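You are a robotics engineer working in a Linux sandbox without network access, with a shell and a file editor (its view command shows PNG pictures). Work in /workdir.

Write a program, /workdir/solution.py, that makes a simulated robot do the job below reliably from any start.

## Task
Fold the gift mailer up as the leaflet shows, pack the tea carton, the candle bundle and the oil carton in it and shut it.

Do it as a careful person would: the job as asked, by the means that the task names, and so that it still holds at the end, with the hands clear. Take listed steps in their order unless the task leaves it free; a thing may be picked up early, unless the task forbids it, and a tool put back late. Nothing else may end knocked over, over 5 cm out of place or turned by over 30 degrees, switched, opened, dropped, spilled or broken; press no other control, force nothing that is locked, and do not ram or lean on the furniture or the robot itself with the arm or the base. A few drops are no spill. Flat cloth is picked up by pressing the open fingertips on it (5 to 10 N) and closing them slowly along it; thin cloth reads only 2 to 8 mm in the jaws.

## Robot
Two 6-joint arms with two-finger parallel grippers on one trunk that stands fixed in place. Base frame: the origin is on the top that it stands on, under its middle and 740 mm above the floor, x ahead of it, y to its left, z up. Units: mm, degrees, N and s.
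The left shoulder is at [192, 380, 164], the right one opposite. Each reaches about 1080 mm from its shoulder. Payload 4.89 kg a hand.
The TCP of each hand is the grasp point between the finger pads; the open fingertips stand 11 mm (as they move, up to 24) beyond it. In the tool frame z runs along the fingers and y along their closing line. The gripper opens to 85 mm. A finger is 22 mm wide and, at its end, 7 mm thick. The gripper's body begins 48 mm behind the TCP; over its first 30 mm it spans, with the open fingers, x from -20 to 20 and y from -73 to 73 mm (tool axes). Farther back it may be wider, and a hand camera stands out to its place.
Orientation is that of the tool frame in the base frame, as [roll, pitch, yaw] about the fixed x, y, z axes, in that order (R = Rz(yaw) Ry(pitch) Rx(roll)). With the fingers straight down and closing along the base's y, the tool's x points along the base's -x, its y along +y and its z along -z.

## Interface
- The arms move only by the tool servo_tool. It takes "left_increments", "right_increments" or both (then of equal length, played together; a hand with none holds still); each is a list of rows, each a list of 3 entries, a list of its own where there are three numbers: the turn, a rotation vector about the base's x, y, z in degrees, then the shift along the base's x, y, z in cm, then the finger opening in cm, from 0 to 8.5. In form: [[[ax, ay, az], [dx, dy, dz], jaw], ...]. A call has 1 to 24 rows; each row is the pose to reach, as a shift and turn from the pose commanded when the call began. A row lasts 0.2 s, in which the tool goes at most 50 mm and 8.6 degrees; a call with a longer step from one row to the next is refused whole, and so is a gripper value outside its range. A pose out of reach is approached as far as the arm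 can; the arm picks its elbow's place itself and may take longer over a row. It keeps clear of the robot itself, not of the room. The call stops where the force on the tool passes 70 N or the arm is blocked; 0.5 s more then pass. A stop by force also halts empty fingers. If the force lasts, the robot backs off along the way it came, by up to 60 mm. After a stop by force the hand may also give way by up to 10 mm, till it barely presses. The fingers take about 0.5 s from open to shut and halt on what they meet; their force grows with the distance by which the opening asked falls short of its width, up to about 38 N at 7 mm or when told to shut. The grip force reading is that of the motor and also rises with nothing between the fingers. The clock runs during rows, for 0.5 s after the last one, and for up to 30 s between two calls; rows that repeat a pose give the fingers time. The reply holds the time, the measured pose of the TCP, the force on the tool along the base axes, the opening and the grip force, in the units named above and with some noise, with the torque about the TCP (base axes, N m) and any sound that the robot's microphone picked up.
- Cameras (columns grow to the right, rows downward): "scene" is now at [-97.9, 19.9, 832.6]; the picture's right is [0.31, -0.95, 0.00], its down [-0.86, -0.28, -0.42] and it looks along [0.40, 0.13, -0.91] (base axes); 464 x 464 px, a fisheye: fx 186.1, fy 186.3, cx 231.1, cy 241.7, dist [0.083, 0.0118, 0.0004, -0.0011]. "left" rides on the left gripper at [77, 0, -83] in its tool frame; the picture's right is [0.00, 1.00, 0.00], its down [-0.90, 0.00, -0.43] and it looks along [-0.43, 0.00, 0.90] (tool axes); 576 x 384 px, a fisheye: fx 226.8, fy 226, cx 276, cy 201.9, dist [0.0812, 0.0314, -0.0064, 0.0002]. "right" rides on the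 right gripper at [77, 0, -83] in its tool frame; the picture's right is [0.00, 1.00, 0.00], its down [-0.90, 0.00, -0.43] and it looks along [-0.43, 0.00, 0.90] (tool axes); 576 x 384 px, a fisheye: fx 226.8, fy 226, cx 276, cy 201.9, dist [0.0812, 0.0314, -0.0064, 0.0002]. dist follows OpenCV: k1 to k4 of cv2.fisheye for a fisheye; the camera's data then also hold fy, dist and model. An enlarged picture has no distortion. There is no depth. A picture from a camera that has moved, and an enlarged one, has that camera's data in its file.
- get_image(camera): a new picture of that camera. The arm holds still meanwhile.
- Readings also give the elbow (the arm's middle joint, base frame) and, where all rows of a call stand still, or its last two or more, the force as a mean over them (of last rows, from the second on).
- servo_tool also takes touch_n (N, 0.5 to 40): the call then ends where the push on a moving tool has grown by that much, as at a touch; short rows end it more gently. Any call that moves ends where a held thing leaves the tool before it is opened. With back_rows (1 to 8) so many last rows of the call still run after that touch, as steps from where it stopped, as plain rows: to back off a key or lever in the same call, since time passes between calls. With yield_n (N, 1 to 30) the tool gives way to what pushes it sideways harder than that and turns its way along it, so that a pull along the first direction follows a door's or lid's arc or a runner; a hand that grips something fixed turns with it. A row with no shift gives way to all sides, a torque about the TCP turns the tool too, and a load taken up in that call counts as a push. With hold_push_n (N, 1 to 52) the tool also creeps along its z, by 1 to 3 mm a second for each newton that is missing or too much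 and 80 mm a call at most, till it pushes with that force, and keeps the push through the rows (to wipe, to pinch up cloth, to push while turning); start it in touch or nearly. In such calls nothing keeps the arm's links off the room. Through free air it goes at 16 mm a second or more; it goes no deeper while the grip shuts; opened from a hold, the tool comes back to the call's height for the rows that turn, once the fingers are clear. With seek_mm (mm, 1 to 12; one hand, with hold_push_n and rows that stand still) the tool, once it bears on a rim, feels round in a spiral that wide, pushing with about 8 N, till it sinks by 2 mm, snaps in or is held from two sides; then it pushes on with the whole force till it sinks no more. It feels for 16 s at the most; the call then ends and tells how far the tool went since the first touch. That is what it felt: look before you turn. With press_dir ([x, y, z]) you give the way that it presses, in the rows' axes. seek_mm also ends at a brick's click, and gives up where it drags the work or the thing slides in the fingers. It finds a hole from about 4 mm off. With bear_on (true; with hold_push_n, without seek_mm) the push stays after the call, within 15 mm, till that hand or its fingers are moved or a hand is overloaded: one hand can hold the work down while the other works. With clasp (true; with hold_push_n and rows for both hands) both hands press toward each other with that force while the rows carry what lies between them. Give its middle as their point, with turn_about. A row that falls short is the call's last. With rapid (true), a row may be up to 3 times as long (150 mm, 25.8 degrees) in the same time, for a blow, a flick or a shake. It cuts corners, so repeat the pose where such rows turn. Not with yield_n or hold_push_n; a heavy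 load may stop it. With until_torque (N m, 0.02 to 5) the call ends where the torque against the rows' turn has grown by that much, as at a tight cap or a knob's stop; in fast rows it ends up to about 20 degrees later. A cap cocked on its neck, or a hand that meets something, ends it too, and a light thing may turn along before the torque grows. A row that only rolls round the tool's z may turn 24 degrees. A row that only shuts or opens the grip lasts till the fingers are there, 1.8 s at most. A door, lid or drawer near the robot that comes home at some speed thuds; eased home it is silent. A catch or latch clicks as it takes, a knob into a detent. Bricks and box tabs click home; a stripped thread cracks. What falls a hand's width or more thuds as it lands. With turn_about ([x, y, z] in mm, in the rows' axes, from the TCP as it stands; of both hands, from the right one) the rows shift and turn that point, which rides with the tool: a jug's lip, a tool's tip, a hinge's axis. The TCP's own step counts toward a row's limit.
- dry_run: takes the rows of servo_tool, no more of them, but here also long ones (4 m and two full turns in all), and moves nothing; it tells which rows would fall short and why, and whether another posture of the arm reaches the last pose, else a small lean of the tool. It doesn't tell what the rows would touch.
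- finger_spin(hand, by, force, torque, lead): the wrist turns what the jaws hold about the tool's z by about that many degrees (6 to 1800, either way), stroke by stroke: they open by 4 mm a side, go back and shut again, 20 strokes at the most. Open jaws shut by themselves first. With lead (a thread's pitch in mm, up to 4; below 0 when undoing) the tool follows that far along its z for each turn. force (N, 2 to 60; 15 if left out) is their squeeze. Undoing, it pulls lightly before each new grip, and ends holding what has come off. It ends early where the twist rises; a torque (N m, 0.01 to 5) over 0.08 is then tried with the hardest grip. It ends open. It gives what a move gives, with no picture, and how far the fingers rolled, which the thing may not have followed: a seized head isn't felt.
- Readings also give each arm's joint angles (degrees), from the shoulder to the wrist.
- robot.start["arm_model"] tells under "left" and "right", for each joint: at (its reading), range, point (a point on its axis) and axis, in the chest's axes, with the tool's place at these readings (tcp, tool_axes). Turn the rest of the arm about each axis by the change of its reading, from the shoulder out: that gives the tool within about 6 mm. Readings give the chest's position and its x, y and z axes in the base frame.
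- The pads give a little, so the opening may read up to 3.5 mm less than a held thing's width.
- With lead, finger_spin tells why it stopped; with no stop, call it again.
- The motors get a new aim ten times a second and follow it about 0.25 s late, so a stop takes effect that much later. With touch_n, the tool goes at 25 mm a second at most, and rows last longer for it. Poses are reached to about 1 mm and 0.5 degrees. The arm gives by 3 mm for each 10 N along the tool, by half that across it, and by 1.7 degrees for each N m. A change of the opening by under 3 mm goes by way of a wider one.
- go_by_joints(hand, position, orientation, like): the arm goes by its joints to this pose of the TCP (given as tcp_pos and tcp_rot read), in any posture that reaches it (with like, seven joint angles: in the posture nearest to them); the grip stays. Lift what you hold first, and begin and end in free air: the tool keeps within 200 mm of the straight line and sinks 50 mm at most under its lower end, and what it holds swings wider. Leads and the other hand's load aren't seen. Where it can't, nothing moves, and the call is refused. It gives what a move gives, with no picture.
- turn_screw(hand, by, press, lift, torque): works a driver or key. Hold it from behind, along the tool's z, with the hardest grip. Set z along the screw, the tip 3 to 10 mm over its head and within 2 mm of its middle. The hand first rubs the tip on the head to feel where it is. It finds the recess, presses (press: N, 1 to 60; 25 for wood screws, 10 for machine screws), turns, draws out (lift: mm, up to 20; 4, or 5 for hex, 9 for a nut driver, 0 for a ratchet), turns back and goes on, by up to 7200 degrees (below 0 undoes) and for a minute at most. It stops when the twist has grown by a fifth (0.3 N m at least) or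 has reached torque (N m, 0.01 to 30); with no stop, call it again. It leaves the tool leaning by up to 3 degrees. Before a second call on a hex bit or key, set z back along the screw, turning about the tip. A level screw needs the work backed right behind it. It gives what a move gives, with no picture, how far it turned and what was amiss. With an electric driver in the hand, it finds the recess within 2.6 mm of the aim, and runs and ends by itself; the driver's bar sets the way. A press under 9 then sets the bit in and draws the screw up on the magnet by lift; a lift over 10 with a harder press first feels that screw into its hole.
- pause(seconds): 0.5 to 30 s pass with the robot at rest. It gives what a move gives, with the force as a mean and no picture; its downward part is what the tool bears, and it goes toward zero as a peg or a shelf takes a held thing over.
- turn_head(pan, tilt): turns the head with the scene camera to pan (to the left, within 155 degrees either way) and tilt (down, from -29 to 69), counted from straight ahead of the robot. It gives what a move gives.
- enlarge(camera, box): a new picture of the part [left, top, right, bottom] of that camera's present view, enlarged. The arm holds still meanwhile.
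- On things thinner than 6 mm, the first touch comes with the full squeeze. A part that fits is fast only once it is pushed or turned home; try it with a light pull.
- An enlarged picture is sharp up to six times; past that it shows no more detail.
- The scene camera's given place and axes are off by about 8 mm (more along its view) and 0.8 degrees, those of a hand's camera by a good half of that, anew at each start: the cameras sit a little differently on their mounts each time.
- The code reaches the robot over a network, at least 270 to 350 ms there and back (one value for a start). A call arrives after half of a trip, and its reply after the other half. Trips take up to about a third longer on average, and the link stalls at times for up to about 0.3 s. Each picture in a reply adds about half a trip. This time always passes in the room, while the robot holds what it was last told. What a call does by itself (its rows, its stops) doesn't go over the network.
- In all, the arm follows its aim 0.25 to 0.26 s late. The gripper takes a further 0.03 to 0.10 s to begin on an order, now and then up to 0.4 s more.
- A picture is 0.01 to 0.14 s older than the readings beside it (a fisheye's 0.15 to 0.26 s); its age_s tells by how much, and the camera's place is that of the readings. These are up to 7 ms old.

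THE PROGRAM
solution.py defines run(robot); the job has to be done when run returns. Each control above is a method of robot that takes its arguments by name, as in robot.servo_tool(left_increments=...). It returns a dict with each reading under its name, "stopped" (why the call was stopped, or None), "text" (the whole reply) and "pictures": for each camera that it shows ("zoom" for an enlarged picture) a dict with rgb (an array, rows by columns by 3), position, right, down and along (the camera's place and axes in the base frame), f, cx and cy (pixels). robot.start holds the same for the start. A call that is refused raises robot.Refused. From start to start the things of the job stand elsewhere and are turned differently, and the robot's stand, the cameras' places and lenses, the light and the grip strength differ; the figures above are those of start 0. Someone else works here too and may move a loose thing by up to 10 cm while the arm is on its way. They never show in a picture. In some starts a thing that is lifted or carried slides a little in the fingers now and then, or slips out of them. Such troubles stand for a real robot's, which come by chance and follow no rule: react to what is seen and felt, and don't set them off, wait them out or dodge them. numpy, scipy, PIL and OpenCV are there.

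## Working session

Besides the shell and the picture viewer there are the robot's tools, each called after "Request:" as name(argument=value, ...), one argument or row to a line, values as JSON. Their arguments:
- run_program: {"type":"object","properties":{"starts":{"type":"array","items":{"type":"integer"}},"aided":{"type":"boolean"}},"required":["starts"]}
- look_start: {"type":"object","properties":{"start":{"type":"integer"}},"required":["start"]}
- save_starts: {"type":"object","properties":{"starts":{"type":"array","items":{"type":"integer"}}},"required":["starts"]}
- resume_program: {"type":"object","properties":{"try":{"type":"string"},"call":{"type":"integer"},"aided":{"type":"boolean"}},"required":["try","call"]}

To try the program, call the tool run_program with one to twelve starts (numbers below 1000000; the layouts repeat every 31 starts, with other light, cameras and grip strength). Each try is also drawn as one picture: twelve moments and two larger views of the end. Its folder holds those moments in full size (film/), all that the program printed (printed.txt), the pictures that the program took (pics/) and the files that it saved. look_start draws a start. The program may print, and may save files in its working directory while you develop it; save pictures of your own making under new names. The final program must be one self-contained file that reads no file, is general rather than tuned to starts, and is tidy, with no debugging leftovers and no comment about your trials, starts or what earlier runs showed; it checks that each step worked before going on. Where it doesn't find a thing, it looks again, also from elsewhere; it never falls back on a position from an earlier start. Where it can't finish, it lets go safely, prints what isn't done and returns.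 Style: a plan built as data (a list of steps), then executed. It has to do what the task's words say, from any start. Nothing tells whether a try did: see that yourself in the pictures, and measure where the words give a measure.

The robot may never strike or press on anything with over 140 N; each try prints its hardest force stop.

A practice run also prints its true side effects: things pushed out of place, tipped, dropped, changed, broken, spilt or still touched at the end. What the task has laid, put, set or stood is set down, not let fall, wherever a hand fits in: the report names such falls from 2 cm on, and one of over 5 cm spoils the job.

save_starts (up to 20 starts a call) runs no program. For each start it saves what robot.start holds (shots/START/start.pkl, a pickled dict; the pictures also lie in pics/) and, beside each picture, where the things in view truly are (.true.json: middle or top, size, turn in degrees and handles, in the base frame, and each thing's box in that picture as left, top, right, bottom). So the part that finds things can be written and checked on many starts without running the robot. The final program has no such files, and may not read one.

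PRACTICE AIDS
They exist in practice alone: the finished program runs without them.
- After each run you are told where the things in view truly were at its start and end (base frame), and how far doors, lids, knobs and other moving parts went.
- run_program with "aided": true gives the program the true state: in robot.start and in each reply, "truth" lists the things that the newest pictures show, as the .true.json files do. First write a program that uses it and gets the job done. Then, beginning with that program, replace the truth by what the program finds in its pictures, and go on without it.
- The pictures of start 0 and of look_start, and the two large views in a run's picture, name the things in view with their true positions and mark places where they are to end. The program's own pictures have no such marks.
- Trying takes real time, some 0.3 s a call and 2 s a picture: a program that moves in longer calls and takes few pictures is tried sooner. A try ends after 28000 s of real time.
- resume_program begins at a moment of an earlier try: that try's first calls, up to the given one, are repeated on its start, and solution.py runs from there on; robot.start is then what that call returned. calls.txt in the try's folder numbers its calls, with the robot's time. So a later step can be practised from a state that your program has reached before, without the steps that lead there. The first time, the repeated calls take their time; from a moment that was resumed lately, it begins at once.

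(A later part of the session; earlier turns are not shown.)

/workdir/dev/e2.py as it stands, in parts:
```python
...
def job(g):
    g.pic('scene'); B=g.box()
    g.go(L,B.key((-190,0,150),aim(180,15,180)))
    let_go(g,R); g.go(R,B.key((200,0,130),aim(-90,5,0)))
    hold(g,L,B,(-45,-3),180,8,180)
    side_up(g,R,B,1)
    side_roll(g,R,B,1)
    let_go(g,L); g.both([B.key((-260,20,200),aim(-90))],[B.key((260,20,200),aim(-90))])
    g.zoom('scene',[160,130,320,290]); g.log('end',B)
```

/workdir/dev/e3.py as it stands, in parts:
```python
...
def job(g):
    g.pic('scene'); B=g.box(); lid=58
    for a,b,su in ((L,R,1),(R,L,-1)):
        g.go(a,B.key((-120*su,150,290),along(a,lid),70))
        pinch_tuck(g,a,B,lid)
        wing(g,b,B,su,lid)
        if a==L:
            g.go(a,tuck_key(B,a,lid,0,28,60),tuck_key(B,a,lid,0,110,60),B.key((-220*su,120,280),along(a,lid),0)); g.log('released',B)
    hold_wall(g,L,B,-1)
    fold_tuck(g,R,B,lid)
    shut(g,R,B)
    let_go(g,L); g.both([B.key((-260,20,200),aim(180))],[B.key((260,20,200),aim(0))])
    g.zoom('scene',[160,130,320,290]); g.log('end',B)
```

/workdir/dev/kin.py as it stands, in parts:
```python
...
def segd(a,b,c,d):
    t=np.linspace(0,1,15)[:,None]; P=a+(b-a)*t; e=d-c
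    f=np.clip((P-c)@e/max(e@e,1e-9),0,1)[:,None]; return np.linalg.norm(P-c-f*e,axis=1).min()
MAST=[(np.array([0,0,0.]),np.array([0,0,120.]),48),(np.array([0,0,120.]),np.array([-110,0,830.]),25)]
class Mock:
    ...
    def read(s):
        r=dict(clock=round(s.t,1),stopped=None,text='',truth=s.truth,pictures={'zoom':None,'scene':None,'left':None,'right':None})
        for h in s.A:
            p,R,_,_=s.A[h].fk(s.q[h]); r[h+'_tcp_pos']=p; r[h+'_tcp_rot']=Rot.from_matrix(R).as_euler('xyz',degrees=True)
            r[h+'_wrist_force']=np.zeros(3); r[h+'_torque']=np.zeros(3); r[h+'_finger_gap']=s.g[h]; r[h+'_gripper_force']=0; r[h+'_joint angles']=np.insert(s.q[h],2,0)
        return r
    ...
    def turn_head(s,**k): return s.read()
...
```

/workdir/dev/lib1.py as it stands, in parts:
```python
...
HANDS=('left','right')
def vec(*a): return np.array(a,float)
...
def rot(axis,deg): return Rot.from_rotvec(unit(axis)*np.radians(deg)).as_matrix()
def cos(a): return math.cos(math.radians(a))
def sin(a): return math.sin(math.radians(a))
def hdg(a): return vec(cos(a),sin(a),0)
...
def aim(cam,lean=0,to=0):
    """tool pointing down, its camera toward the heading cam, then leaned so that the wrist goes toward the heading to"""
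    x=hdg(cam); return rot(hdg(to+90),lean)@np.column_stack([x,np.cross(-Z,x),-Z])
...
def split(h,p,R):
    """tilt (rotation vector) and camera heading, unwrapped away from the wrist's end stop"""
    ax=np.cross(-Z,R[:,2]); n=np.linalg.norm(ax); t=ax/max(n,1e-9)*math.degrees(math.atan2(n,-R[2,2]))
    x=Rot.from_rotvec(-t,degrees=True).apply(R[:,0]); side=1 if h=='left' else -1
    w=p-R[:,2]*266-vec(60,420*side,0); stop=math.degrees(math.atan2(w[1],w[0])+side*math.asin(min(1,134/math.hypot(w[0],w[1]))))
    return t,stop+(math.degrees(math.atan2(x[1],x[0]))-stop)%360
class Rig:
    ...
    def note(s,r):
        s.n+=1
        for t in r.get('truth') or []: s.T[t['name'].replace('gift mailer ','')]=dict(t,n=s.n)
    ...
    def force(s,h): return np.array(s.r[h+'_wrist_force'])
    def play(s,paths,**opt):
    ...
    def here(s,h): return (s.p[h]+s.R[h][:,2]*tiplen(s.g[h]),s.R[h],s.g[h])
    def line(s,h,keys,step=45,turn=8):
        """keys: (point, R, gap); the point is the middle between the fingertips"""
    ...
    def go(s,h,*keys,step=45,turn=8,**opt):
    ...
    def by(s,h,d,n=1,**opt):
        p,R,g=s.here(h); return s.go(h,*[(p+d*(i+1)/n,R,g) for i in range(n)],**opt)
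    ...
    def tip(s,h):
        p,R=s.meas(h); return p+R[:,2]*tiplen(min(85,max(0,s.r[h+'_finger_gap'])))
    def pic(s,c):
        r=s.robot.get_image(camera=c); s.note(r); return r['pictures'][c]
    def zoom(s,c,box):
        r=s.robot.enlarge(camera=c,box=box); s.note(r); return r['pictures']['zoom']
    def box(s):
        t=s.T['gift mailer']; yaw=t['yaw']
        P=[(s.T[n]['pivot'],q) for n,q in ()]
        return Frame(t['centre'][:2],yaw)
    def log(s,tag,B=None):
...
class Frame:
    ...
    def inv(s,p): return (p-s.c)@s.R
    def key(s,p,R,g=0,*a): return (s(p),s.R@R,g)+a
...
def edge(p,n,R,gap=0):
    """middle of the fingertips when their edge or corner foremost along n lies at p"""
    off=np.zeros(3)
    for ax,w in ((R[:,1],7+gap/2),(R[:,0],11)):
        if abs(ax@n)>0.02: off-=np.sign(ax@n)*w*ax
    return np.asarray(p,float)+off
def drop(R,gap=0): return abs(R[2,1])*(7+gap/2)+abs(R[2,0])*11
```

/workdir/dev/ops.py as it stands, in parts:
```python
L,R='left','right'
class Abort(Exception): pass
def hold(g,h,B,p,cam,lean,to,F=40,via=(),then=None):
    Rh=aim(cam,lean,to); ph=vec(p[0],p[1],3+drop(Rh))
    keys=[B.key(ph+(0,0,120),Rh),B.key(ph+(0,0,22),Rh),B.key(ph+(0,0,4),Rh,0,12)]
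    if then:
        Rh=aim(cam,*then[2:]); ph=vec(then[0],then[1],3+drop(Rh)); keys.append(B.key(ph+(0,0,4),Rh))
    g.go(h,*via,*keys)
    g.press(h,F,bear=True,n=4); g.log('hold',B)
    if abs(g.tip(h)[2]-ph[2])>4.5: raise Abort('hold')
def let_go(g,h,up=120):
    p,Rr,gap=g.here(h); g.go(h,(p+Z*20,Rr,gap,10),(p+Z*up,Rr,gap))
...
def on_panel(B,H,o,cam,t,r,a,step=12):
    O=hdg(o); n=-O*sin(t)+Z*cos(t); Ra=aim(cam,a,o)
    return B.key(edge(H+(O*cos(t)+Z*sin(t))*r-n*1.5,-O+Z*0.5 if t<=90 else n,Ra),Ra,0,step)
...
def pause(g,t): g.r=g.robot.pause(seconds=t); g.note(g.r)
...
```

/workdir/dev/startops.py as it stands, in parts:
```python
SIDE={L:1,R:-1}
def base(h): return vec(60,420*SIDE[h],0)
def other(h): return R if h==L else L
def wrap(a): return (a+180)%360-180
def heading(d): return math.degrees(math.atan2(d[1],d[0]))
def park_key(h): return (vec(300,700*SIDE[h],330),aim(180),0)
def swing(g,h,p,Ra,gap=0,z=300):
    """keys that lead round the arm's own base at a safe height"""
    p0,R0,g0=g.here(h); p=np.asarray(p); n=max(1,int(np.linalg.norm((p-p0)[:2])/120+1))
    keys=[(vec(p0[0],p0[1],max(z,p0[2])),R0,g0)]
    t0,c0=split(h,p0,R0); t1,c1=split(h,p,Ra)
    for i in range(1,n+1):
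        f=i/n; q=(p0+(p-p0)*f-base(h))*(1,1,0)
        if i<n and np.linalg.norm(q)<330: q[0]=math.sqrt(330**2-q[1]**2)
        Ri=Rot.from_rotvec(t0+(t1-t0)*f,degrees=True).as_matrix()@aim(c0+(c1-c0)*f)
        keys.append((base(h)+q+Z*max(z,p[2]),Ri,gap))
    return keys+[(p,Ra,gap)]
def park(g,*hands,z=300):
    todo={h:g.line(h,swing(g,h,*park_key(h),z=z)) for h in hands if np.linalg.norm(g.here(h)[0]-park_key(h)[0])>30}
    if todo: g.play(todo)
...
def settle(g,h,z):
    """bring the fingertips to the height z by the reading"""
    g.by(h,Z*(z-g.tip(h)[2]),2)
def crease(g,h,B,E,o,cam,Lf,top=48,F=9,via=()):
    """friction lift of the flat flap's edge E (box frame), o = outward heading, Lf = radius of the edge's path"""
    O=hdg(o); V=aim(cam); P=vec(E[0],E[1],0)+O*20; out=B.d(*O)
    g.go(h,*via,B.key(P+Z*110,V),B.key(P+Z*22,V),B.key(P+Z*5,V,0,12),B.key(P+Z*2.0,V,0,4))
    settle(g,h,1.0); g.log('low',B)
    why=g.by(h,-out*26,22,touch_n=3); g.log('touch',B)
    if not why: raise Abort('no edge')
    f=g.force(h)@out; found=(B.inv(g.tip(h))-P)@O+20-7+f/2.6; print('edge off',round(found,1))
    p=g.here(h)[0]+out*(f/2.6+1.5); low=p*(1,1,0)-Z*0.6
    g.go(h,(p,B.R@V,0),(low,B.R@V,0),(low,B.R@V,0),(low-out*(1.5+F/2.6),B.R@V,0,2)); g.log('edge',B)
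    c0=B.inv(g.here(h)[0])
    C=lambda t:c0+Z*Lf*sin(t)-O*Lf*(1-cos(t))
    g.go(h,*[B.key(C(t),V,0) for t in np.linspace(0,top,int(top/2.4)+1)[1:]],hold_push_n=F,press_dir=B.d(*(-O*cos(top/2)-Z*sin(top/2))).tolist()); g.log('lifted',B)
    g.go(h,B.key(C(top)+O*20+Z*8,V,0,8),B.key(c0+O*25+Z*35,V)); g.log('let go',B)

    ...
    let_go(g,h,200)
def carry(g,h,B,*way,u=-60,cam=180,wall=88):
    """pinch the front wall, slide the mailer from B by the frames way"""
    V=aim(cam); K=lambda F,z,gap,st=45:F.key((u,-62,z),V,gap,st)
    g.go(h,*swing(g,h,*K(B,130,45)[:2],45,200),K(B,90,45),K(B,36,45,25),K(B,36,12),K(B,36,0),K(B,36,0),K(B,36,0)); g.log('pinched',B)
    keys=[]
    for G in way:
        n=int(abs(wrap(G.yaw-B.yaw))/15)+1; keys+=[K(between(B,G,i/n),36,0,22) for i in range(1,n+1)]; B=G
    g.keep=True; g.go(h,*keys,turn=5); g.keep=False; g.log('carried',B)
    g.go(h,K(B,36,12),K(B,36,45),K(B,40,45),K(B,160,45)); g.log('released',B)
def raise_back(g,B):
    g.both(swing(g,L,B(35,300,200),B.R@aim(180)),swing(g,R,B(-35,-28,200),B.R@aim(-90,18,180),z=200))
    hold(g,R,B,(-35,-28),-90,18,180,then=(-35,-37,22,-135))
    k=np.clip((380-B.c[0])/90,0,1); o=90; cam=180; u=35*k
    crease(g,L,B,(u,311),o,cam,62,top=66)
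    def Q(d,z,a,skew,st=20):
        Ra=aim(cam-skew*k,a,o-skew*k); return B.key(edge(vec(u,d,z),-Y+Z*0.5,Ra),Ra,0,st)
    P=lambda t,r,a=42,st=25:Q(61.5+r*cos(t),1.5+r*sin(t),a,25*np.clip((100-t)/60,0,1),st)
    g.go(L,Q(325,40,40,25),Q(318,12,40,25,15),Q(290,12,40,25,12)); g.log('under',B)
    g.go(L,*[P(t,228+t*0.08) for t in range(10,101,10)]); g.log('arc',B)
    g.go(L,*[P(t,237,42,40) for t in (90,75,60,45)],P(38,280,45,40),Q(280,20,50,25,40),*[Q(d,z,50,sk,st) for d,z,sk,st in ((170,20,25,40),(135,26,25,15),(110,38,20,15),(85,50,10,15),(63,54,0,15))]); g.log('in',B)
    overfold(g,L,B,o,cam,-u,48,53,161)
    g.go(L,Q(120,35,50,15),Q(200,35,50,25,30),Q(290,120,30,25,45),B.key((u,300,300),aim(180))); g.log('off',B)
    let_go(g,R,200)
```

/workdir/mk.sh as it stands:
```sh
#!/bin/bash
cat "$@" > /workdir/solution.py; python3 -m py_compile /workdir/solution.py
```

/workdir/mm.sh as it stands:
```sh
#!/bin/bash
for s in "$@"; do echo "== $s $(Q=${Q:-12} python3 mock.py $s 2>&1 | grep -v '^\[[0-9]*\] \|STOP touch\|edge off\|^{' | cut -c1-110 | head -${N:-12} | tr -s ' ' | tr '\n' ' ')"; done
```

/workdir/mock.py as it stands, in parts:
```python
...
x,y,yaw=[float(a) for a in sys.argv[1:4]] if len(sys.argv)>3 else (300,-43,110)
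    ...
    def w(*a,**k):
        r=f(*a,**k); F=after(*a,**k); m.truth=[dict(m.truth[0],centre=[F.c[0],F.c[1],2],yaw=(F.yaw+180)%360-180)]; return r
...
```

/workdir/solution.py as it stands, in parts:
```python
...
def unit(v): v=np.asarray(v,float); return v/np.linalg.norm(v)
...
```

```bash
cd /workdir; python3 - <<'EOF'
s=open('dev/startops.py').read()
a=s.index("def crease("); b=s.index("def carry(")
s=s[:a]+'''def crease(g,h,B,E,o,V,Lf,top=48,F=9,via=()):
    """friction lift of the flat flap's edge E (box frame), o = outward heading, Lf = radius of the edge's path"""
    O=hdg(o); P=vec(E[0],E[1],drop(V))+O*20; out=B.d(*O)
    g.go(h,*via,B.key(P+Z*110,V),B.key(P+Z*22,V),B.key(P+Z*5,V,0,12),B.key(P+Z*2.0,V,0,4))
    settle(g,h,P[2]+1.0); g.log('low',B)
    why=g.by(h,-out*26,22,touch_n=3); g.log('touch',B)
    if not why: raise Abort('no edge')
    f=g.force(h)@out; found=(B.inv(g.tip(h))-P)@O+20-7+f/2.6; print('edge off',round(found,1))
    p=g.here(h)[0]+out*(f/2.6+1.5); low=vec(p[0],p[1],P[2]-0.6)
    g.go(h,(p,B.R@V,0),(low,B.R@V,0),(low,B.R@V,0),(low-out*(1.5+F/2.6),B.R@V,0,2)); g.log('edge',B)
    c0=B.inv(g.here(h)[0])
    C=lambda t:c0+Z*Lf*sin(t)-O*Lf*(1-cos(t))
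    g.go(h,*[B.key(C(t),V,0) for t in np.linspace(0,top,int(top/2.4)+1)[1:]],hold_push_n=F,press_dir=B.d(*(-O*cos(top/2)-Z*sin(top/2))).tolist()); g.log('lifted',B)
    return found
def leave_edge(g,h,B,o):
    p,V,_=g.here(h); out=B.d(*hdg(o)); g.go(h,(p+out*20+Z*8,V,0,8),((p+out*55)*(1,1,0)+Z*45,V,0)); g.log('let go',B)

# poses are rows (x, y, yaw); points of the blank are complex numbers u + iv
def world(S,q): return (S[...,0]+1j*S[...,1])[...,None]+np.exp(1j*np.radians(S[...,2]))[...,None]*np.asarray(q)
def room(h,w,near=255,far=760):
    """mm to spare with the wrist over the points w"""
    b=60+420j*SIDE[h]; d=abs(w-b); f=np.clip(((0-b)*np.conj(w-b)).real/d**2,0,1)
    return np.minimum.reduce([d-near,far-d,abs(w-150+400j*SIDE[h])-200,abs(w)-130,abs(b+(w-b)*f)-75,w.real+130]).min(-1)
def front_room(S,avoid):
    strip=world(S,[u+v for u in (-152,-76,0,76,152) for v in (-128j,-61j,0)]); yaw=wrap(S[...,2]-40)
    return np.minimum.reduce([room(R,world(S,[-50-140j,-50-61j]),300,870),abs(world(S,[30+20j])[...,0]-60-420j)-145,abs(world(S,[-70-61j,70-61j])-60-420j).max(-1)-255,
        abs(strip).min(-1)-80,abs(strip-60-420j).min(-1)-105,S[...,0]-140,400-S[...,0],S[...,1]-150,(85-abs(yaw))*3,clear(world(S,[-150j]),avoid)-50])
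def clear(w,avoid):
    m=np.full(w.shape[:-1],500.)
    for x0,x1,y0,y1 in avoid:
        dx=np.maximum(x0-w.real,w.real-x1); dy=np.maximum(y0-w.imag,w.imag-y1)
        m=np.minimum(m,np.where((dx>0)&(dy>0),np.hypot(dx,dy),np.maximum(dx,dy)).min(-1))
    return m
HALF=[152-127j,242-56j,242+56j,147+200j,82+311j]
CORNERS=np.array(HALF+[-np.conj(q) for q in HALF]+[-128j,311j])
EDGES=[(30-128j,90),(70-128j,90),(110-127j,90),(205-56j,90),(205+56j,270),(152-92j,180),(238+0j,180),(152+92j,180),(137+171j,147),(146+200j,180),(82+288j,180),(117+229j,245),(20+311j,270),(60+311j,270)]
EDGES+=[(-np.conj(q),180-a) for q,a in EDGES]
CENTRE,SPREAD=61j,155
def pushed(S,q,a,s):
    """poses after the edge point q has been pushed s mm along the heading a"""
    n=np.exp(1j*np.radians(a)); k=(np.conj(q-CENTRE)*n).imag/SPREAD**2; pole=CENTRE+1j*n/k
    turn=np.sign(k)*np.asarray(s)/abs(q-pole); c=world(S,pole*(1-np.exp(1j*turn)))
    return np.stack([c.real,c.imag,S[...,2:]+np.degrees(turn)],-1)
def plan_push(B,avoid):
    S=np.array([[B.c[0],B.c[1],B.yaw]]); first=np.zeros((1,3),int); steps=np.arange(0,321,32.)
    cost=np.zeros(1); least=min(10,clear(world(S,CORNERS),avoid)[0]-5); best=(1e9,)
    for depth in range(5):
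        new=[]
        for k,(q,a) in enumerate(EDGES):
            P=pushed(S,q,a,steps); n=np.exp(1j*np.radians(P[...,2:]+a)); w=world(P,[q])-10*n
            free=np.minimum.reduce([(clear(world(P,CORNERS),avoid)-least)*2,clear(w,avoid)-50,P[...,0]+20,400-P[...,0]])
            m=np.array([np.minimum.accumulate(np.minimum(room(h,w,np.where((n*np.conj(w-60-420j*SIDE[h])).real>0,150,250)),free),1) for h in HANDS])
            i,j=np.nonzero(m.max(0)>0); i,j=i[j>0],j[j>0]
            new.append((P[i,j],first[i] if depth else np.c_[np.full(len(j),k),j,m.argmax(0)[i,j]],cost[i]+40+steps[j]/20+np.maximum(0,30-m.max(0)[i,j])*(1.5 if depth else 0.7)))
        S,first,cost=[np.concatenate(x) for x in zip(*new)]
        if not len(S): break
        short=np.maximum(0,30-front_room(S,avoid)); total=cost+1.5*short+np.maximum(0,short-25)*10; n=total.argmin()
        if total[n]<best[0]: best=(total[n],*first[n],depth+1,S[n].round())
        if best[0]<cost.min()+40: break
        o=np.argsort(cost+np.hypot(S[:,0]-230,S[:,1]-250)*0.4+short*0.4); o=o[np.sort(np.unique(np.round(S[o]/(25,25,12)),axis=0,return_index=True)[1])][:1200]
        S,first,cost=S[o],first[o],cost[o]
    if len(best)==1: raise Abort('no push')
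    print('plan',round(best[0]),*best[4:])
    return HANDS[best[3]],*EDGES[best[1]],steps[best[2]]
def push(g,B,h,q,a,s):
    P=[Frame(x[:2],x[2]) for x in pushed(np.array([B.c[0],B.c[1],B.yaw]),q,a,np.linspace(0,s,int(s/20)+1))]
    E=vec(q.real,q.imag,0); n=hdg(a); print('push',h,q,a,s,'to',P[-1].c.round(),round(P[-1].yaw))
    def ease(cam):
        c=[split(h,F(E),F.R@aim(cam))[1]-split(h,F(E),aim(heading(F(E)-base(h))+180+15*SIDE[h]))[1] for F in P]
        return min(60,180-np.abs(c).max())+min(60,min(np.linalg.norm(F(E+hdg(cam)*80)) for F in P)-120)
    cam=max((a+90,a-90),key=ease)
    def K(F,back,z,st=45):
        d=F(E)-base(h); Ra=aim(cam,np.clip((280-np.linalg.norm(d))/4,0,32),heading(d)-F.yaw)
        p=edge(E-n*back,n,Ra); p[2]=z+drop(Ra)
        return F.key(p,Ra,0,st)
    park(g,other(h))
    g.go(h,*swing(g,h,*K(B,15,110)[:2],0,200),K(B,15,22),K(B,15,5,12),K(B,15,2,4))
    settle(g,h,K(B,15,0.8)[0][2]); g.log('low',B)
    g.go(h,*[K(F,0,0.6,11) for F in P]); g.log('pushed',P[-1])
    g.go(h,K(P[-1],8,5),K(P[-1],8,200))
    return h
def raise_front(g,B):
    p=vec(30,20,0); u=-50
    def wrist(to): return np.linalg.norm(B(p+hdg(to)*130)-base(L))
    to=min((90,60,30,0,-20),key=lambda t:max(0,290-wrist(t))-t/10); lean=np.clip(28+(265-wrist(to))/3,24,36)
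    side=np.clip((np.linalg.norm(B(u,-140,0)-base(R))-730)/4.5,0,30)
    def V(out): return rot(X,out)@aim(180,side,180)
    g.play({L:g.line(L,swing(g,L,B(p+Z*200),B.R@aim(to+90,lean,to))),R:g.line(R,swing(g,R,B(u,-170,200),B.R@V(0)))})
    hold(g,L,B,p,to+90,lean,to)
    off=crease(g,R,B,(u,-128),-90,V(0),67,top=56); B=Frame(B(0,-off,0),B.yaw)
    def K(t,r,out,st=12):
        n=Y*sin(t)+Z*cos(t); e=vec(u,-61.5-r*cos(t),1.5+r*sin(t))-n*1.5
        if t<90: e[1]=-61.5-68*cos(t)
        return B.key(edge(e,Y-X*0.01 if t<=90 else n,V(out)),V(out),0,st)
    g.go(R,K(58,60,0,4),K(70,56,0,6),K(90,52,5)); g.log('up',B)
    overfold(g,R,B,lambda t,st=12:K(t,50,(t-80)*0.4,st),Y,152)
    g.by(R,B.d(-10,-25,110),3); g.log('off',B)
    let_go(g,L,200)
def overfold(g,h,B,K,inward,target,dwell=5):
    g.go(h,*[K(a) for a in (100,115,130)],*[K(a,2.5) for a in (140,150,target+3)])
    want=K(target)[0]; n=B.d(*(inward*sin(target)+Z*cos(target)))
    for i in range(4):
        short=(want-g.tip(h))@n; g.log(f'over short {short:.1f}',B)
        if short<1 or np.linalg.norm(g.force(h))>35: break
        g.by(h,n*min(5,short*1.3),4)
    pause(g,dwell); g.log('dwell',B)
    g.go(h,*[K(a) for a in (140,120,100,90)])
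'''+s[b:]
s=s.replace("crease(g,L,B,(u,311),o,cam,62,top=66)","crease(g,L,B,(u,311),o,aim(cam),62,top=66); leave_edge(g,L,B,o)")
s=s.replace("overfold(g,L,B,o,cam,-u,48,53,161)","overfold(g,L,B,lambda t,st=12:on_panel(B,vec(u,61.5,1.5),o,cam,t,53,48,st),-Y,161)")
s=s.replace("def carry(g,h,B,*way,u=-60,","def carry(g,h,B,*way,u=-70,")
open('dev/startops.py','w').write(s)
EOF
cat > dev/e4.py <<'EOF'
def run(robot):
    g=Rig(robot)
    try: job(g)
    except Abort as e: print('ABORT',e)
def avoids(c):
    if c[1]>0: return [(-900,-125,-900,900),(-20,420,c[1]+270,900)]
    return [(400,800,-310,135) if c[0]<45 else (425,800,-440,-5) if c[0]<80 else (457,800,-420,15),(220,450,-750,-400)]
def job(g):
    park(g,L,R,z=380)
    g.note(g.robot.turn_head(pan=0,tilt=65)); g.pic('scene'); B=g.box(); flip=B.c[1]<0
    avoid=avoids(B.c)
    for i in range(7):
        S=np.array([B.c[0],B.c[1],B.yaw]); m=front_room(S,avoid); print(S.round(),int(m))
        if m>0: break
        h=push(g,B,*plan_push(B,avoid)); park(g,h); g.pic('scene'); B=g.box()
    raise_front(g,B)
    park(g,R); g.pic('scene'); B=g.box()
    u=max((-70,70),key=lambda u:np.linalg.norm(B(u,-61,0)-base(L)))
    if flip: carry(g,L,B,Frame((max(B.c[0],200),max(B.c[1],260)),B.yaw/2),Frame((385,320),0),u=u)
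    else: carry(g,L,B,Frame((max(B.c[0],290),B.c[1]-50),B.yaw),Frame((300,100),B.yaw*0.8),Frame((290,-15),0),u=u)
    g.pic('scene'); B=g.box()
    raise_back(g,B)
    park(g,L); g.pic('scene'); B=g.box()
    if flip: carry(g,L,B,Frame((370,300),-30),Frame((330,230),-70),Frame((255,150),-90),Frame((255,20),-90),u=70)
    else: carry(g,R,B,Frame((315,0),-90),u=0)
    park(g,L,R)
    g.zoom('scene',[160,150,300,290]); g.log('end',B)
EOF
./mk.sh dev/lib1.py dev/ops.py dev/startops.py dev/e4.py
N=9 ./mm.sh 0 2 3 5 7 9 10 11 12 16 19 20 26 27 30; N=20 ./mm.sh 29 22 24 6
```

```text
== 0 [206. 221. 106.] 11  !! 3: left.el-wall -340, left.up-wall -340, left.fo-wall -330  !! 5: left.w2-own up -20, left.w2-own sh -17, left elbow -9  !! 6: left.w2-own up -20, left.w2-own sh -17, left elbow -9  !! 16: left.w2-own up -14, left.w2-own sh -12, left elbow -8 
== 2 [248. 364. 109.] -16 plan 63 1 [260. 284. 88.] push left (152-92j) 180 128.0 to [260. 284. 0.] 88 [260. 284. 88.] 37  !! 10: left.cam-own sh 3, left.palm-own sh 8  !! 21: left.cam-own sh 2, left.palm-own sh 9 
== 3 [272. 383. 94.] -3 plan 48 1 [256. 284. 67.] push left (152-92j) 180 160.0 to [256. 284. 0.] 67 [256. 284. 67.] 34 
== 5 [247. 394. 96.] -29 plan 53 1 [217. 258. 59.] push left (152-92j) 180 224.0 to [217. 258. 0.] 59 [217. 258. 59.] 35 
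== 7 [329. 342. 80.] 58 
== 9 [332. 233. 114.] 33  !! 3: left.el-wall -283, left.up-wall -283, left.fo-wall -273  !! 5: left elbow -4, left joint2 1  !! 6: left elbow -4, left joint2 1  !! 16: left elbow -4, left joint2 1 
== 10 [245. 303. 57.] 9 
== 11 [256. 377. 68.] -29 plan 72 1 [285. 267. 17.] push left (205+56j) 270 288.0 to [285. 267. 0.] 17 [285. 267. 17.] 31 
== 12 [326. 399. 77.] 32 
== 16 [251. 420. 160.] -126 plan 94 1 [385. 279. 107.] push left (152-92j) 180 320.0 to [385. 279. 0.] 107 [385. 279. 107.] 14 
== 19 [234. 363. 120.] -30 plan 101 2 [279. 287. 109.] push left (82+288j) 180 64.0 to [239. 356. 0.] 131  !! 3: left.el-wall -376, left.up-wall -376, left.fo-wall -366  !! 8: left.el-wall -281, left.up-wall -281, left.fo-wall -271 [239. 356. 131.] -27 plan 46 1 [279. 287. 109.] push left (152-92j) 180 128.0 to [279. 287. 0.] 109 [279. 287. 109.] 46 
== 20 [348. 237. 106.] 52 
== 26 [266. 351. 59.] -11 plan 55 1 [305. 354. 76.] push left (-205+56j) -90 96.0 to [305. 354. 0.] 76 [305. 354. 76.] 29 
== 27 [200. 227. 113.] -8 plan 57 1 [212. 189. 102.] push left (152-92j) 180 64.0 to [212. 189. 0.] 102 [212. 189. 102.] 38  !! 8: left.el-wall -306, left.up-wall -306, left.fo-wall -296  !! 10: left elbow -6, left joint2 -1, left.w2-own up 2  !! 11: left elbow -6, left joint2 -1, left.w2-own up 2  !! 21: left elbow -5, left joint2 -0, left.w2-own up 6 
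== 30 [339. 263. 37.] 61 
== 29 [ 198. 299. -175.] -180 plan 155 3 [ 302. 206. -247.] push left (-205-56j) 90 224.0 to [218. 217. 0.] -212 [218. 217. 148.] -67 plan 94 1 [199. 159. 121.] push left (-205-56j) 90 160.0 to [199. 159. 0.] 121 [199. 159. 121.] 8  !! 14: L.cam-R.w2 -40, L.palm-R.w2 -22, L.palm-R.w3 -18  !! 15: left joint5 -3  !! 16: left joint5 -3  !! 26: left joint5 -3  !! 29: left joint5 -3 
== 22 [ 36. -175. -80.] -325 plan 226 3 [146. 245. 9.] push right (137+171j) 147 320.0 to [ 59. -82. 0.] -22 [ 59. -82. -22.] -231 plan 152 2 [146. 245. 9.] push right (30-128j) 90 320.0 to [139. 207. 0.] 0 [139. 207. -0.] -19 plan 80 1 [146. 245. 9.] push left (110-127j) 90 64.0 to [146. 245. 0.] 9 [146. 245. 9.] 6  !! 33: L.sh-R.palm 6  !! 34: L.sh-R.palm 8  !! 63: L.w2-R.palm -60, L.w1-R.palm -60, L.w2-R.w3 -43  !! 64: L.w1-R.palm -60, L.w2-R.palm -60, L.w1-R.w3 -31  !! 65: L.w1-R.palm -65, L.w2-R.palm -65, L.w1-R.w3 -53  !! 66: L.fo-R.w2 -38, L.fo-R.w1 -29, L.w1-R.w2 9  !! 67: L.fo-R.w2 -75, L.fo-R.w1 -75, L.w1-R.w1 -72  !! 68: L.fo-R.w1 -84, L.w1-R.w1 -83, L.fo-R.w2 -81 
== 24 [ 54. -183. -101.] -333 plan 218 4 [214. 210. -9.] push right (82+288j) 180 256.0 to [ 48. -151. 0.] -58 [ 48. -151. -58.] -300 plan 158 3 [214. 210. -9.] push right (137+171j) 147 128.0 to [ 55. -112. 0.] -35 [ 55. -112. -35.] -261 plan 105 2 [214. 210. -9.] push right (30-128j) 90 320.0 to [198. 152. 0.] -13 [198. 152. -13.] -14 plan 43 1 [214. 210. -9.] push left (30-128j) 90 64.0 to [214. 210. 0.] -9 [214. 210. -9.] 33  !! 69: L.w2-R.palm -60, L.w1-R.palm -60, L.w2-R.w3 -43  !! 70: L.w1-R.palm -60, L.w2-R.palm -60, L.w1-R.w3 -31  !! 71: L.w1-R.palm -65, L.w2-R.palm -65, L.w1-R.w3 -53  !! 72: L.fo-R.w2 -38, L.fo-R.w1 -29, L.w1-R.w2 9  !! 73: L.fo-R.w2 -75, L.fo-R.w1 -75, L.w1-R.w1 -72  !! 74: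 L.fo-R.w1 -84, L.w1-R.w1 -83, L.fo-R.w2 -81 
== 6 [ 107. -189. -85.] -339 plan 167 3 [239. 209. -12.] push right (152+92j) 180 96.0 to [ 95. -106. 0.] -78 [ 95. -106. -78.] -256 plan 107 2 [239. 209. -12.] push right (137+171j) 147 256.0 to [119. -32. 0.] -32 [119. -32. -32.] -182 plan 54 1 [239. 209. -12.] push right (30-128j) 90 288.0 to [239. 209. 0.] -12 [239. 209. -12.] 40  !! 62: L.w2-R.palm -60, L.w1-R.palm -60, L.w2-R.w3 -43  !! 63: L.w1-R.palm -60, L.w2-R.palm -60, L.w1-R.w3 -31  !! 64: L.w1-R.palm -65, L.w2-R.palm -65, L.w1-R.w3 -53  !! 65: L.fo-R.w2 -38, L.fo-R.w1 -29  !! 66: L.fo-R.w2 -75, L.fo-R.w1 -75, L.w1-R.w1 -72  !! 67: L.fo-R.w1 -84, L.w1-R.w1 -83, L.fo-R.w2 -81 
```

```bash
cd /workdir; cat > dev/scan1.py <<'EOF'
import sys; sys.path.insert(0,'/workdir/dev'); sys.path.insert(0,'/workdir')
from solution import *
import itertools
def arm(h,tip,Rr):
    s=SIDE[h]; z=Rr[:,2]; w=tip-266*z; b=base(h); d=np.linalg.norm((w-b)[:2])
    if d<140: return None,-200
    a=heading(w-b)+s*math.degrees(math.asin(134/d)); e=hdg(a); n=hdg(a-90*s)
    a5=unit(np.cross(n,z)); a5*=np.sign(a5@e); w2=w-100*a5; w1=w2-134*n; S=b+Z*164; D=np.linalg.norm(w1-S)
    if D>815: return None,815-D
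    r=(w1-S)/D; up=unit(Z-r*r[2]); x=(425**2+D*D-392**2)/(2*D); E=S+r*x+up*math.sqrt(max(0,425**2-x*x)); p=tip-z*24
    C={'sh':(S,S+138*n,62),'up':(S+138*n,E+138*n,55),'fo':(E,w1,45),'w1':(w1,w2,45),'w2':(w2,w,45),'w3':(w,p-z*110,42),'palm':(p-z*65-Rr[:,1]*50,p-z*65+Rr[:,1]*50,22),'cam':(p-z*83+Rr[:,0]*77,p-z*100+Rr[:,0]*40,22)}
    return C,min(D-165,800-D)
from kin import segd,MAST
def self_m(C):
    m=[segd(*C[a][:2],*C[b][:2])-C[a][2]-C[b][2] for a in('w2','w3','palm','cam') for b in('sh','up')]
    m+=[segd(*C[a][:2],*k[:2])-C[a][2]-k[2] for a in('w1','w2','w3','palm','cam') for k in MAST]
    return min(m)
def pair(A,B): return min(segd(*A[a][:2],*B[b][:2])-A[a][2]-B[b][2] for a in A for b in('fo','w1','w2','w3','palm','cam'))
if __name__=='__main__':
  for x,y,yaw in [(206,221,106),(315,292,89),(248,364,109),(272,383,94),(305,256,99),(247,394,96),(329,342,80),(332,233,114),(245,303,57),(256,377,68),(326,399,77),(234,363,120),(348,237,106),(260,238,118),(200,227,113),(339,263,37),(150,230,0),(230,210,-10),(260,284,88),(250,100,90),(250,150,120),(280,0,0),(280,80,45)]:
    B=Frame((x,y),yaw); u=-50; side=np.clip((np.linalg.norm(B(u,-140,0)-base(R))-730)/4.5,0,30)
    Rs=[arm(R,B(u,v,z),B.R@rot(X,o)@aim(180,side,180)) for v,z,o in((-148,0,0),(-70,50,5),(-25,28,29))]
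    res=[]
    for hu,to,lean in itertools.product((0,30,60),(-20,0,30,60,90,120),(6,14,22,30)):
        C,m=arm(L,B(hu,25,3),B.R@aim(max(to,30),lean,to))
        if m<0: continue
        res.append((round(min(m,self_m(C),*[pair(C,r[0]) for r in Rs if r[0]])),hu,to,lean))
    print((x,y,yaw),round(min(r[1] for r in Rs)),sorted(res)[::-1][:3])
EOF
time python3 dev/scan1.py
```

```text
(206, 221, 106) 183 [(27, 0, 120, 30), (9, 0, 120, 22)]
(315, 292, 89) 157 [(33, 60, -20, 30), (26, 30, -20, 30), (22, 0, -20, 30)]
(248, 364, 109) 134 []
(272, 383, 94) 155 [(20, 60, -20, 30), (8, 30, -20, 30)]
(305, 256, 99) 148 [(3, 0, 120, 6), (2, 0, -20, 6)]
(247, 394, 96) 154 [(5, 60, -20, 30)]
(329, 342, 80) 168 [(85, 60, -20, 30), (72, 30, -20, 30), (61, 0, -20, 30)]
(332, 233, 114) 125 [(37, 30, 120, 30), (35, 0, 120, 30), (30, 0, -20, 6)]
(245, 303, 57) 220 [(40, 60, -20, 30), (40, 30, -20, 30), (28, 60, 0, 30)]
(256, 377, 68) 168 [(22, 0, -20, 30), (18, 30, -20, 30), (15, 60, -20, 30)]
(326, 399, 77) 168 [(92, 30, -20, 30), (88, 60, -20, 30), (81, 60, -20, 22)]
(234, 363, 120) 106 []
(348, 237, 106) 135 [(35, 0, 120, 30), (31, 0, 0, 6), (28, 0, -20, 6)]
(260, 238, 118) 134 [(36, 0, 120, 30), (25, 0, 120, 22), (18, 30, 120, 30)]
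(200, 227, 113) 161 [(38, 0, 120, 30), (17, 0, 120, 22), (10, 30, 120, 30)]
(339, 263, 37) 244 [(120, 60, 0, 30), (105, 60, 30, 30), (105, 60, -20, 30)]
(150, 230, 0) 229 [(37, 0, -20, 30), (34, 30, -20, 30), (33, 30, -20, 22)]
(230, 210, -10) 227 [(72, 60, -20, 30), (62, 60, 0, 22), (62, 0, 0, 30)]
(260, 284, 88) 158 []
(250, 100, 90) 295 [(48, 60, 120, 30), (45, 0, 90, 22), (41, 60, 120, 22)]
(250, 150, 120) 188 [(62, 0, 90, 30), (48, 60, 120, 30), (47, 0, 90, 22)]
(280, 0, 0) 37 [(124, 60, 30, 30), (120, 60, 0, 30), (111, 60, -20, 30)]
(280, 80, 45) 192 [(120, 60, 0, 30), (111, 60, -20, 30), (104, 60, 0, 22)]
real	0m2.099s
user	0m2.241s
sys	0m0.036s
```

```bash
cd /workdir; python3 - <<'EOF'
s=open('dev/startops.py').read()
a=s.index("def front_room("); b=s.index("def clear(")
s=s[:a]+'''def front_room(S,avoid):
    strip=world(S,[u+v for u in (-152,-76,0,76,152) for v in (-128j,-61j,0)])
    return np.minimum.reduce([room(R,world(S,[-30-140j,-30-61j]),300,770),abs(world(S,[150+50j,70-61j])-60-420j).min(-1)-265,390-world(S,[-30-128j])[...,0].real,
        abs(strip).min(-1)-75,abs(strip-60-420j).min(-1)-105,S[...,0]-130,370-S[...,0],S[...,1]+40,(45-abs(wrap(S[...,2]-10)))*3,clear(world(S,[-150j]),avoid)-50])
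'''+s[b:]
a=s.index("    p=vec(30,20,0); u=-50"); b=s.index("    off=crease(g,R")
s=s[:a]+'''    p=vec(45,25,0); u=-30; to=15; lean=27
    def V(out): return aim(180,out,-90)
    g.play({L:g.line(L,swing(g,L,B(p+Z*130),B.R@aim(45,lean,to),z=200)),R:g.line(R,swing(g,R,B(u,-170,130),B.R@V(0),z=200))})
    hold(g,L,B,p,45,lean,to)
'''+s[b:]
s=s.replace("np.hypot(S[:,0]-230,S[:,1]-250)*0.4+short*0.4","np.hypot(S[:,0]-250,S[:,1]-220)*0.3+short*0.5")
s=s.replace("edge(e,Y-X*0.01 if t<=90 else n,V(out))","edge(e,Y+Z*0.5 if t<=90 else n,V(out))")
a=s.index("def swing("); b=s.index("def park(")
s=s[:a]+'''def swing(g,h,p,Ra,gap=0,z=300):
    """keys that lead round the arm's own base at a safe height"""
    p0,R0,g0=g.here(h); p=np.asarray(p); n=max(1,int(np.linalg.norm((p-p0)[:2])/100+1)); keys=[]
    t0,c0=split(h,p0,R0); t1,c1=split(h,p,Ra)
    if p0[2]<110: keys.append((vec(p0[0],p0[1],110),R0,g0))
    for i in range(n+1):
        f=i/n; Ri=Rot.from_rotvec(t0+(t1-t0)*f,degrees=True).as_matrix()@aim(c0+(c1-c0)*f)
        w=(p0+(p-p0)*f-Ri[:,2]*266-base(h))*(1,1,0); w*=max(1,350/np.linalg.norm(w))
        keys.append(((base(h)+w+Ri[:,2]*266)*(1,1,0)+Z*max(z,p0[2]+(p[2]-p0[2])*f),Ri,gap if i else g0))
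    return keys+[(p,Ra,gap)]
'''+s[b:]
s=s.replace("g.go(h,K(P[-1],8,5),K(P[-1],8,200))","g.go(h,K(P[-1],8,5),K(P[-1],8,110))").replace("let_go(g,L,200)","let_go(g,L)").replace("let_go(g,R,200)","let_go(g,R)")
open('dev/startops.py','w').write(s)
s=open('dev/e4.py').read()
s=s.replace("    park(g,L); g.pic('scene'); B=g.box()\n","    park(g,R if flip else L); g.pic('scene'); B=g.box()\n")
s=s.replace("u=max((-70,70),key=lambda u:np.linalg.norm(B(u,-61,0)-base(L)))","u=70")
s=s.replace("Frame((max(B.c[0],290),B.c[1]-50),B.yaw),Frame((300,100),B.yaw*0.8),","Frame((290,min(B.c[1],150)),B.yaw/2),")
open('dev/e4.py','w').write(s)
EOF
./mk.sh dev/lib1.py dev/ops.py dev/startops.py dev/e4.py
cat > mm.sh <<'EOF'
#!/bin/bash
for s in "$@"; do echo "== $s $(Q=${Q:-12} python3 mock.py $s 2>&1 | grep -v '^\[[0-9]*\] \|STOP touch\|edge off\|^{\|^plan' | sed 's/ to \[.*//; s/push //; s/\.0$//' | cut -c1-110 | head -${N:-12} | tr -s ' ' | tr '\n' ' ')"; done
EOF
N=14 ./mm.sh $(seq 0 30)
```

```text
== 0 [206. 221. 106.] -176 left (152-92j) 180 192 [206. 101. 74.] -57 left (205+56j) 270 192 [244. 34. 40.] 44 
== 1 [315. 292. 89.] -102 left (152-92j) 180 288 [241. 132. 41.] 36 
== 2 [248. 364. 109.] -162 left (152-92j) 180 256 [242. 206. 67.] -61 left (205+56j) 270 128 [266. 160. 44.] 33 
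== 3 [272. 383. 94.] -117 left (152-92j) 180 160 [256. 284. 67.] -56 left (205+56j) 270 128 [281. 238. 45.] 30 
== 4 [305. 256. 99.] -132 left (152-92j) 180 320 [246. 70. 46.] 27 
== 5 [247. 394. 96.] -123 left (152-92j) 180 128 [241. 314. 75.] -85 left (205+56j) 270 192 [280. 247. 41.] 38 
== 6 [ 107. -189. -85.] -150 right (152+92j) 180 96 [ 95. -106. -78.] -129 right (137+171j) 147 256 [119. -32. -32.] -38 right (30-128j) 90 256 [230. 181. -15.] 32 
== 7 [329. 342. 80.] -75 left (152-92j) 180 320 [213. 185. 27.] 25 
== 8 [266. 335. 73.] -54 left (205+56j) 270 192 [303. 267. 39.] 30 
== 9 [332. 233. 114.] -177 left (-205-56j) 90 256 [249. 185. 71.] -60 left (205+56j) 270 160 [281. 128. 43.] 36 
== 10 [245. 303. 57.] -37 left (205+56j) 270 128 [261. 253. 34.] 34 
== 11 [256. 377. 68.] -39 left (205+56j) 270 256 [287. 280. 22.] 30 
== 12 [326. 399. 77.] -85 left (152-92j) 180 160 [282. 309. 50.] 13 
== 13 [272. 354. 108.] -159 left (152-92j) 180 256 [263. 196. 66.] -35 left (205+56j) 270 128 [286. 150. 43.] 36 
== 14 [270. 313. 80.] -75 left (205+56j) 270 288 [322. 211. 29.] 32 
== 15 [310. 286. 100.] -135 left (152-92j) 180 320 [254. 99. 47.] 24 
== 16 [251. 420. 160.] -315 left (-205-56j) 90 192 [240. 348. 128.] -218 left (152-92j) 180 320 [279. 157. 75.] -59 left (152-92j) 180 192 [217. 54. 43.] 36 
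== 17 [300. 289. 76.] -63 left (205+56j) 270 320 [343. 171. 19.] 26 
== 18 [258. 344. 67.] -39 left (205+56j) 270 160 [286. 285. 39.] 35 
== 19 [234. 363. 120.] -195 left (82+288j) 180 64  !! 3: left joint5 -177, left fast joint -49, left.fin-own up -27  !! 4: left.palm-wall -264, left joint5 -223  !! 5: left joint5 -223  !! 6: left joint5 -234  !! 7: left joint5 -232  !! 8: left.el-wall -333, left.up-wall -333, left.fo-wall -323  !! 9: left joint5 -296, left joint0 -261 [239. 356. 131.] -227 left (152-92j) 180 320  !! 10: left joint0 -261  !! 11: left joint0 -258  !! 12: left joint0 -257 
== 20 [348. 237. 106.] -153 left (-205-56j) 90 288 [246. 201. 58.] -31 left (205+56j) 270 96 [261. 165. 41.] 41 
== 21 [288. 266. 63.] -24 left (205+56j) 270 160  !! 3: left elbow 2  !! 4: left elbow 2 [312. 205. 35.] 30 
== 22 [ 36. -175. -80.] -135 right (137+171j) 147 288 [ 61. -92. -28.] -69 right (137+171j) 147 192 [ 34. -39. 7.] -96 right (-152-92j) 0 224  !! 17: right.w1-mast -67, right.w2-mast -50, right.up-mast -13  !! 18: right.up-table -171, right.el-table -171, right.fo-table -161  !! 19: right.up-table -172, right.el-table -172, right.fo-table -162  !! 20: right.up-table -188, right.el-table -188, right.fo-table -178  !! 21: right.up-table -177, right.el-table -177, right.fo-table -167  !! 22: right.el-mast -66, right.up-mast -66, right.fo-mast -65  !! 23: right joint5 -47, right joint0 -38 [159. 21. 44.] 23 
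== 23 [294. 341. 76.] -63 left (205+56j) 270 320 [337. 223. 19.] 32 
== 24 [ 54. -183. -101.] -198 right (82+288j) 180 128 [ 54. -166. -80.] -133 right (137+171j) 147 288 [ 78. -83. -27.] -62 right (30-128j) 90 320 [185. 197. -6.] 12 
== 25 [260. 238. 118.] -189 left (152-92j) 180 320 [265. 43. 65.] -29 left (205+56j) 270 128 [288. -4. 42.] 36 
== 26 [266. 351. 59.] -13 left (205+56j) 270 192 [285. 276. 25.] 34 
== 27 [200. 227. 113.] -182 left (152-92j) 180 224 [211. 88. 76.] -62 left (205+56j) 270 192 [251. 22. 42.] 39 
== 28 [290. 260. 70.] -45 left (205+56j) 270 256 [325. 164. 24.] 39 
== 29 [ 198. 299. -175.] -390 left (137+171j) 147 256 [ 269. 267. -129.] -280 left (205-56j) 90 320  !! 12: left elbow 2  !! 13: left elbow 2 [361. 191. -75.] -120 left (82+288j) 180 320 [334. 222. -22.] 36 
== 30 [339. 263. 37.] -2 left (152-92j) 180 64 [305. 242. 26.] 55 
```

```bash
cd /workdir; python3 - <<'EOF'
s=open('dev/startops.py').read()
a=s.index("def swing("); b=s.index("def park(")
s=s[:a]+'''def swing(g,h,p,Ra,gap=0,z=300):
    """keys that lead round the arm's own base at a safe height"""
    p0,R0,g0=g.here(h); p=np.asarray(p); n=max(1,int(np.linalg.norm((p-p0)[:2])/100+1)); keys=[]
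    t0,c0=split(h,p0,R0); t1,c1=split(h,p,Ra)
    w0,w1=[((q-M[:,2]*266)-base(h))[:2] for q,M in ((p0,R0),(p,Ra))]
    if p0[2]<110: keys.append((vec(p0[0],p0[1],110),R0,g0))
    for i in range(n+1):
        f=i/n; Ri=Rot.from_rotvec(t0+(t1-t0)*f,degrees=True).as_matrix()@aim(c0+(c1-c0)*f)
        w=hdg(heading(w0)*(1-f)+heading(w1)*f)*max(350,np.linalg.norm(w0+(w1-w0)*f))
        keys.append(((base(h)+w+Ri[:,2]*266)*(1,1,0)+Z*max(z,p0[2]+(p[2]-p0[2])*f),Ri,gap if i else g0))
    return keys+[(p,Ra,gap)]
'''+s[b:]
s=s.replace("P[...,0]+20,400-P[...,0]])","P[...,0]+20,370-world(P,[CENTRE])[...,0].real])").replace("w.real+130]","w.real+100]")
open('dev/startops.py','w').write(s)
EOF
./mk.sh dev/lib1.py dev/ops.py dev/startops.py dev/e4.py
N=14 ./mm.sh 0 9 16 19 29 22 24 6
```

```text
== 0 [206. 221. 106.] -176 left (152-92j) 180 192 [206. 101. 74.] -57 left (205+56j) 270 192 [244. 34. 40.] 44 
== 9 [332. 233. 114.] -177 left (-205-56j) 90 256 [249. 185. 71.] -60 left (205+56j) 270 160 [281. 128. 43.] 36 
== 16 [251. 420. 160.] -315 left (-205-56j) 90 192 [240. 348. 128.] -218 left (152-92j) 180 320 [279. 157. 75.] -59 left (152-92j) 180 192 [217. 54. 43.] 36 
== 19 [234. 363. 120.] -195 left (82+288j) 180 64 [239. 356. 131.] -227 left (152-92j) 180 320 [286. 167. 78.] -67 left (152-92j) 180 224 [215. 48. 40.] 36 
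== 29 [ 198. 299. -175.] -390 left (-205-56j) 90 288 [214. 192. 137.] -245 left (152+92j) 180 96 [278. 139. 144.] -265 left (152-92j) 180 320 [367. -35. 90.] -106 right (-110-127j) 90 320 [182. -8. 42.] 31 
== 22 [ 36. -175. -80.] -135 right (137+171j) 147 320 [ 59. -82. -22.] -71 right (205-56j) 90 256  !! 10: right elbow 2  !! 11: right elbow 2 [104. 3. 21.] -34 right (-152-92j) 0 160 [187. 59. 47.] 22 
== 24 [ 54. -183. -101.] -198 right (82+288j) 180 128 [ 54. -166. -80.] -133 right (137+171j) 147 288 [ 78. -83. -27.] -62 right (30-128j) 90 320 [185. 197. -6.] 12 
== 6 [ 107. -189. -85.] -150 right (152+92j) 180 96 [ 95. -106. -78.] -129 right (137+171j) 147 256 [119. -32. -32.] -38 right (30-128j) 90 256 [230. 181. -15.] 32 
```

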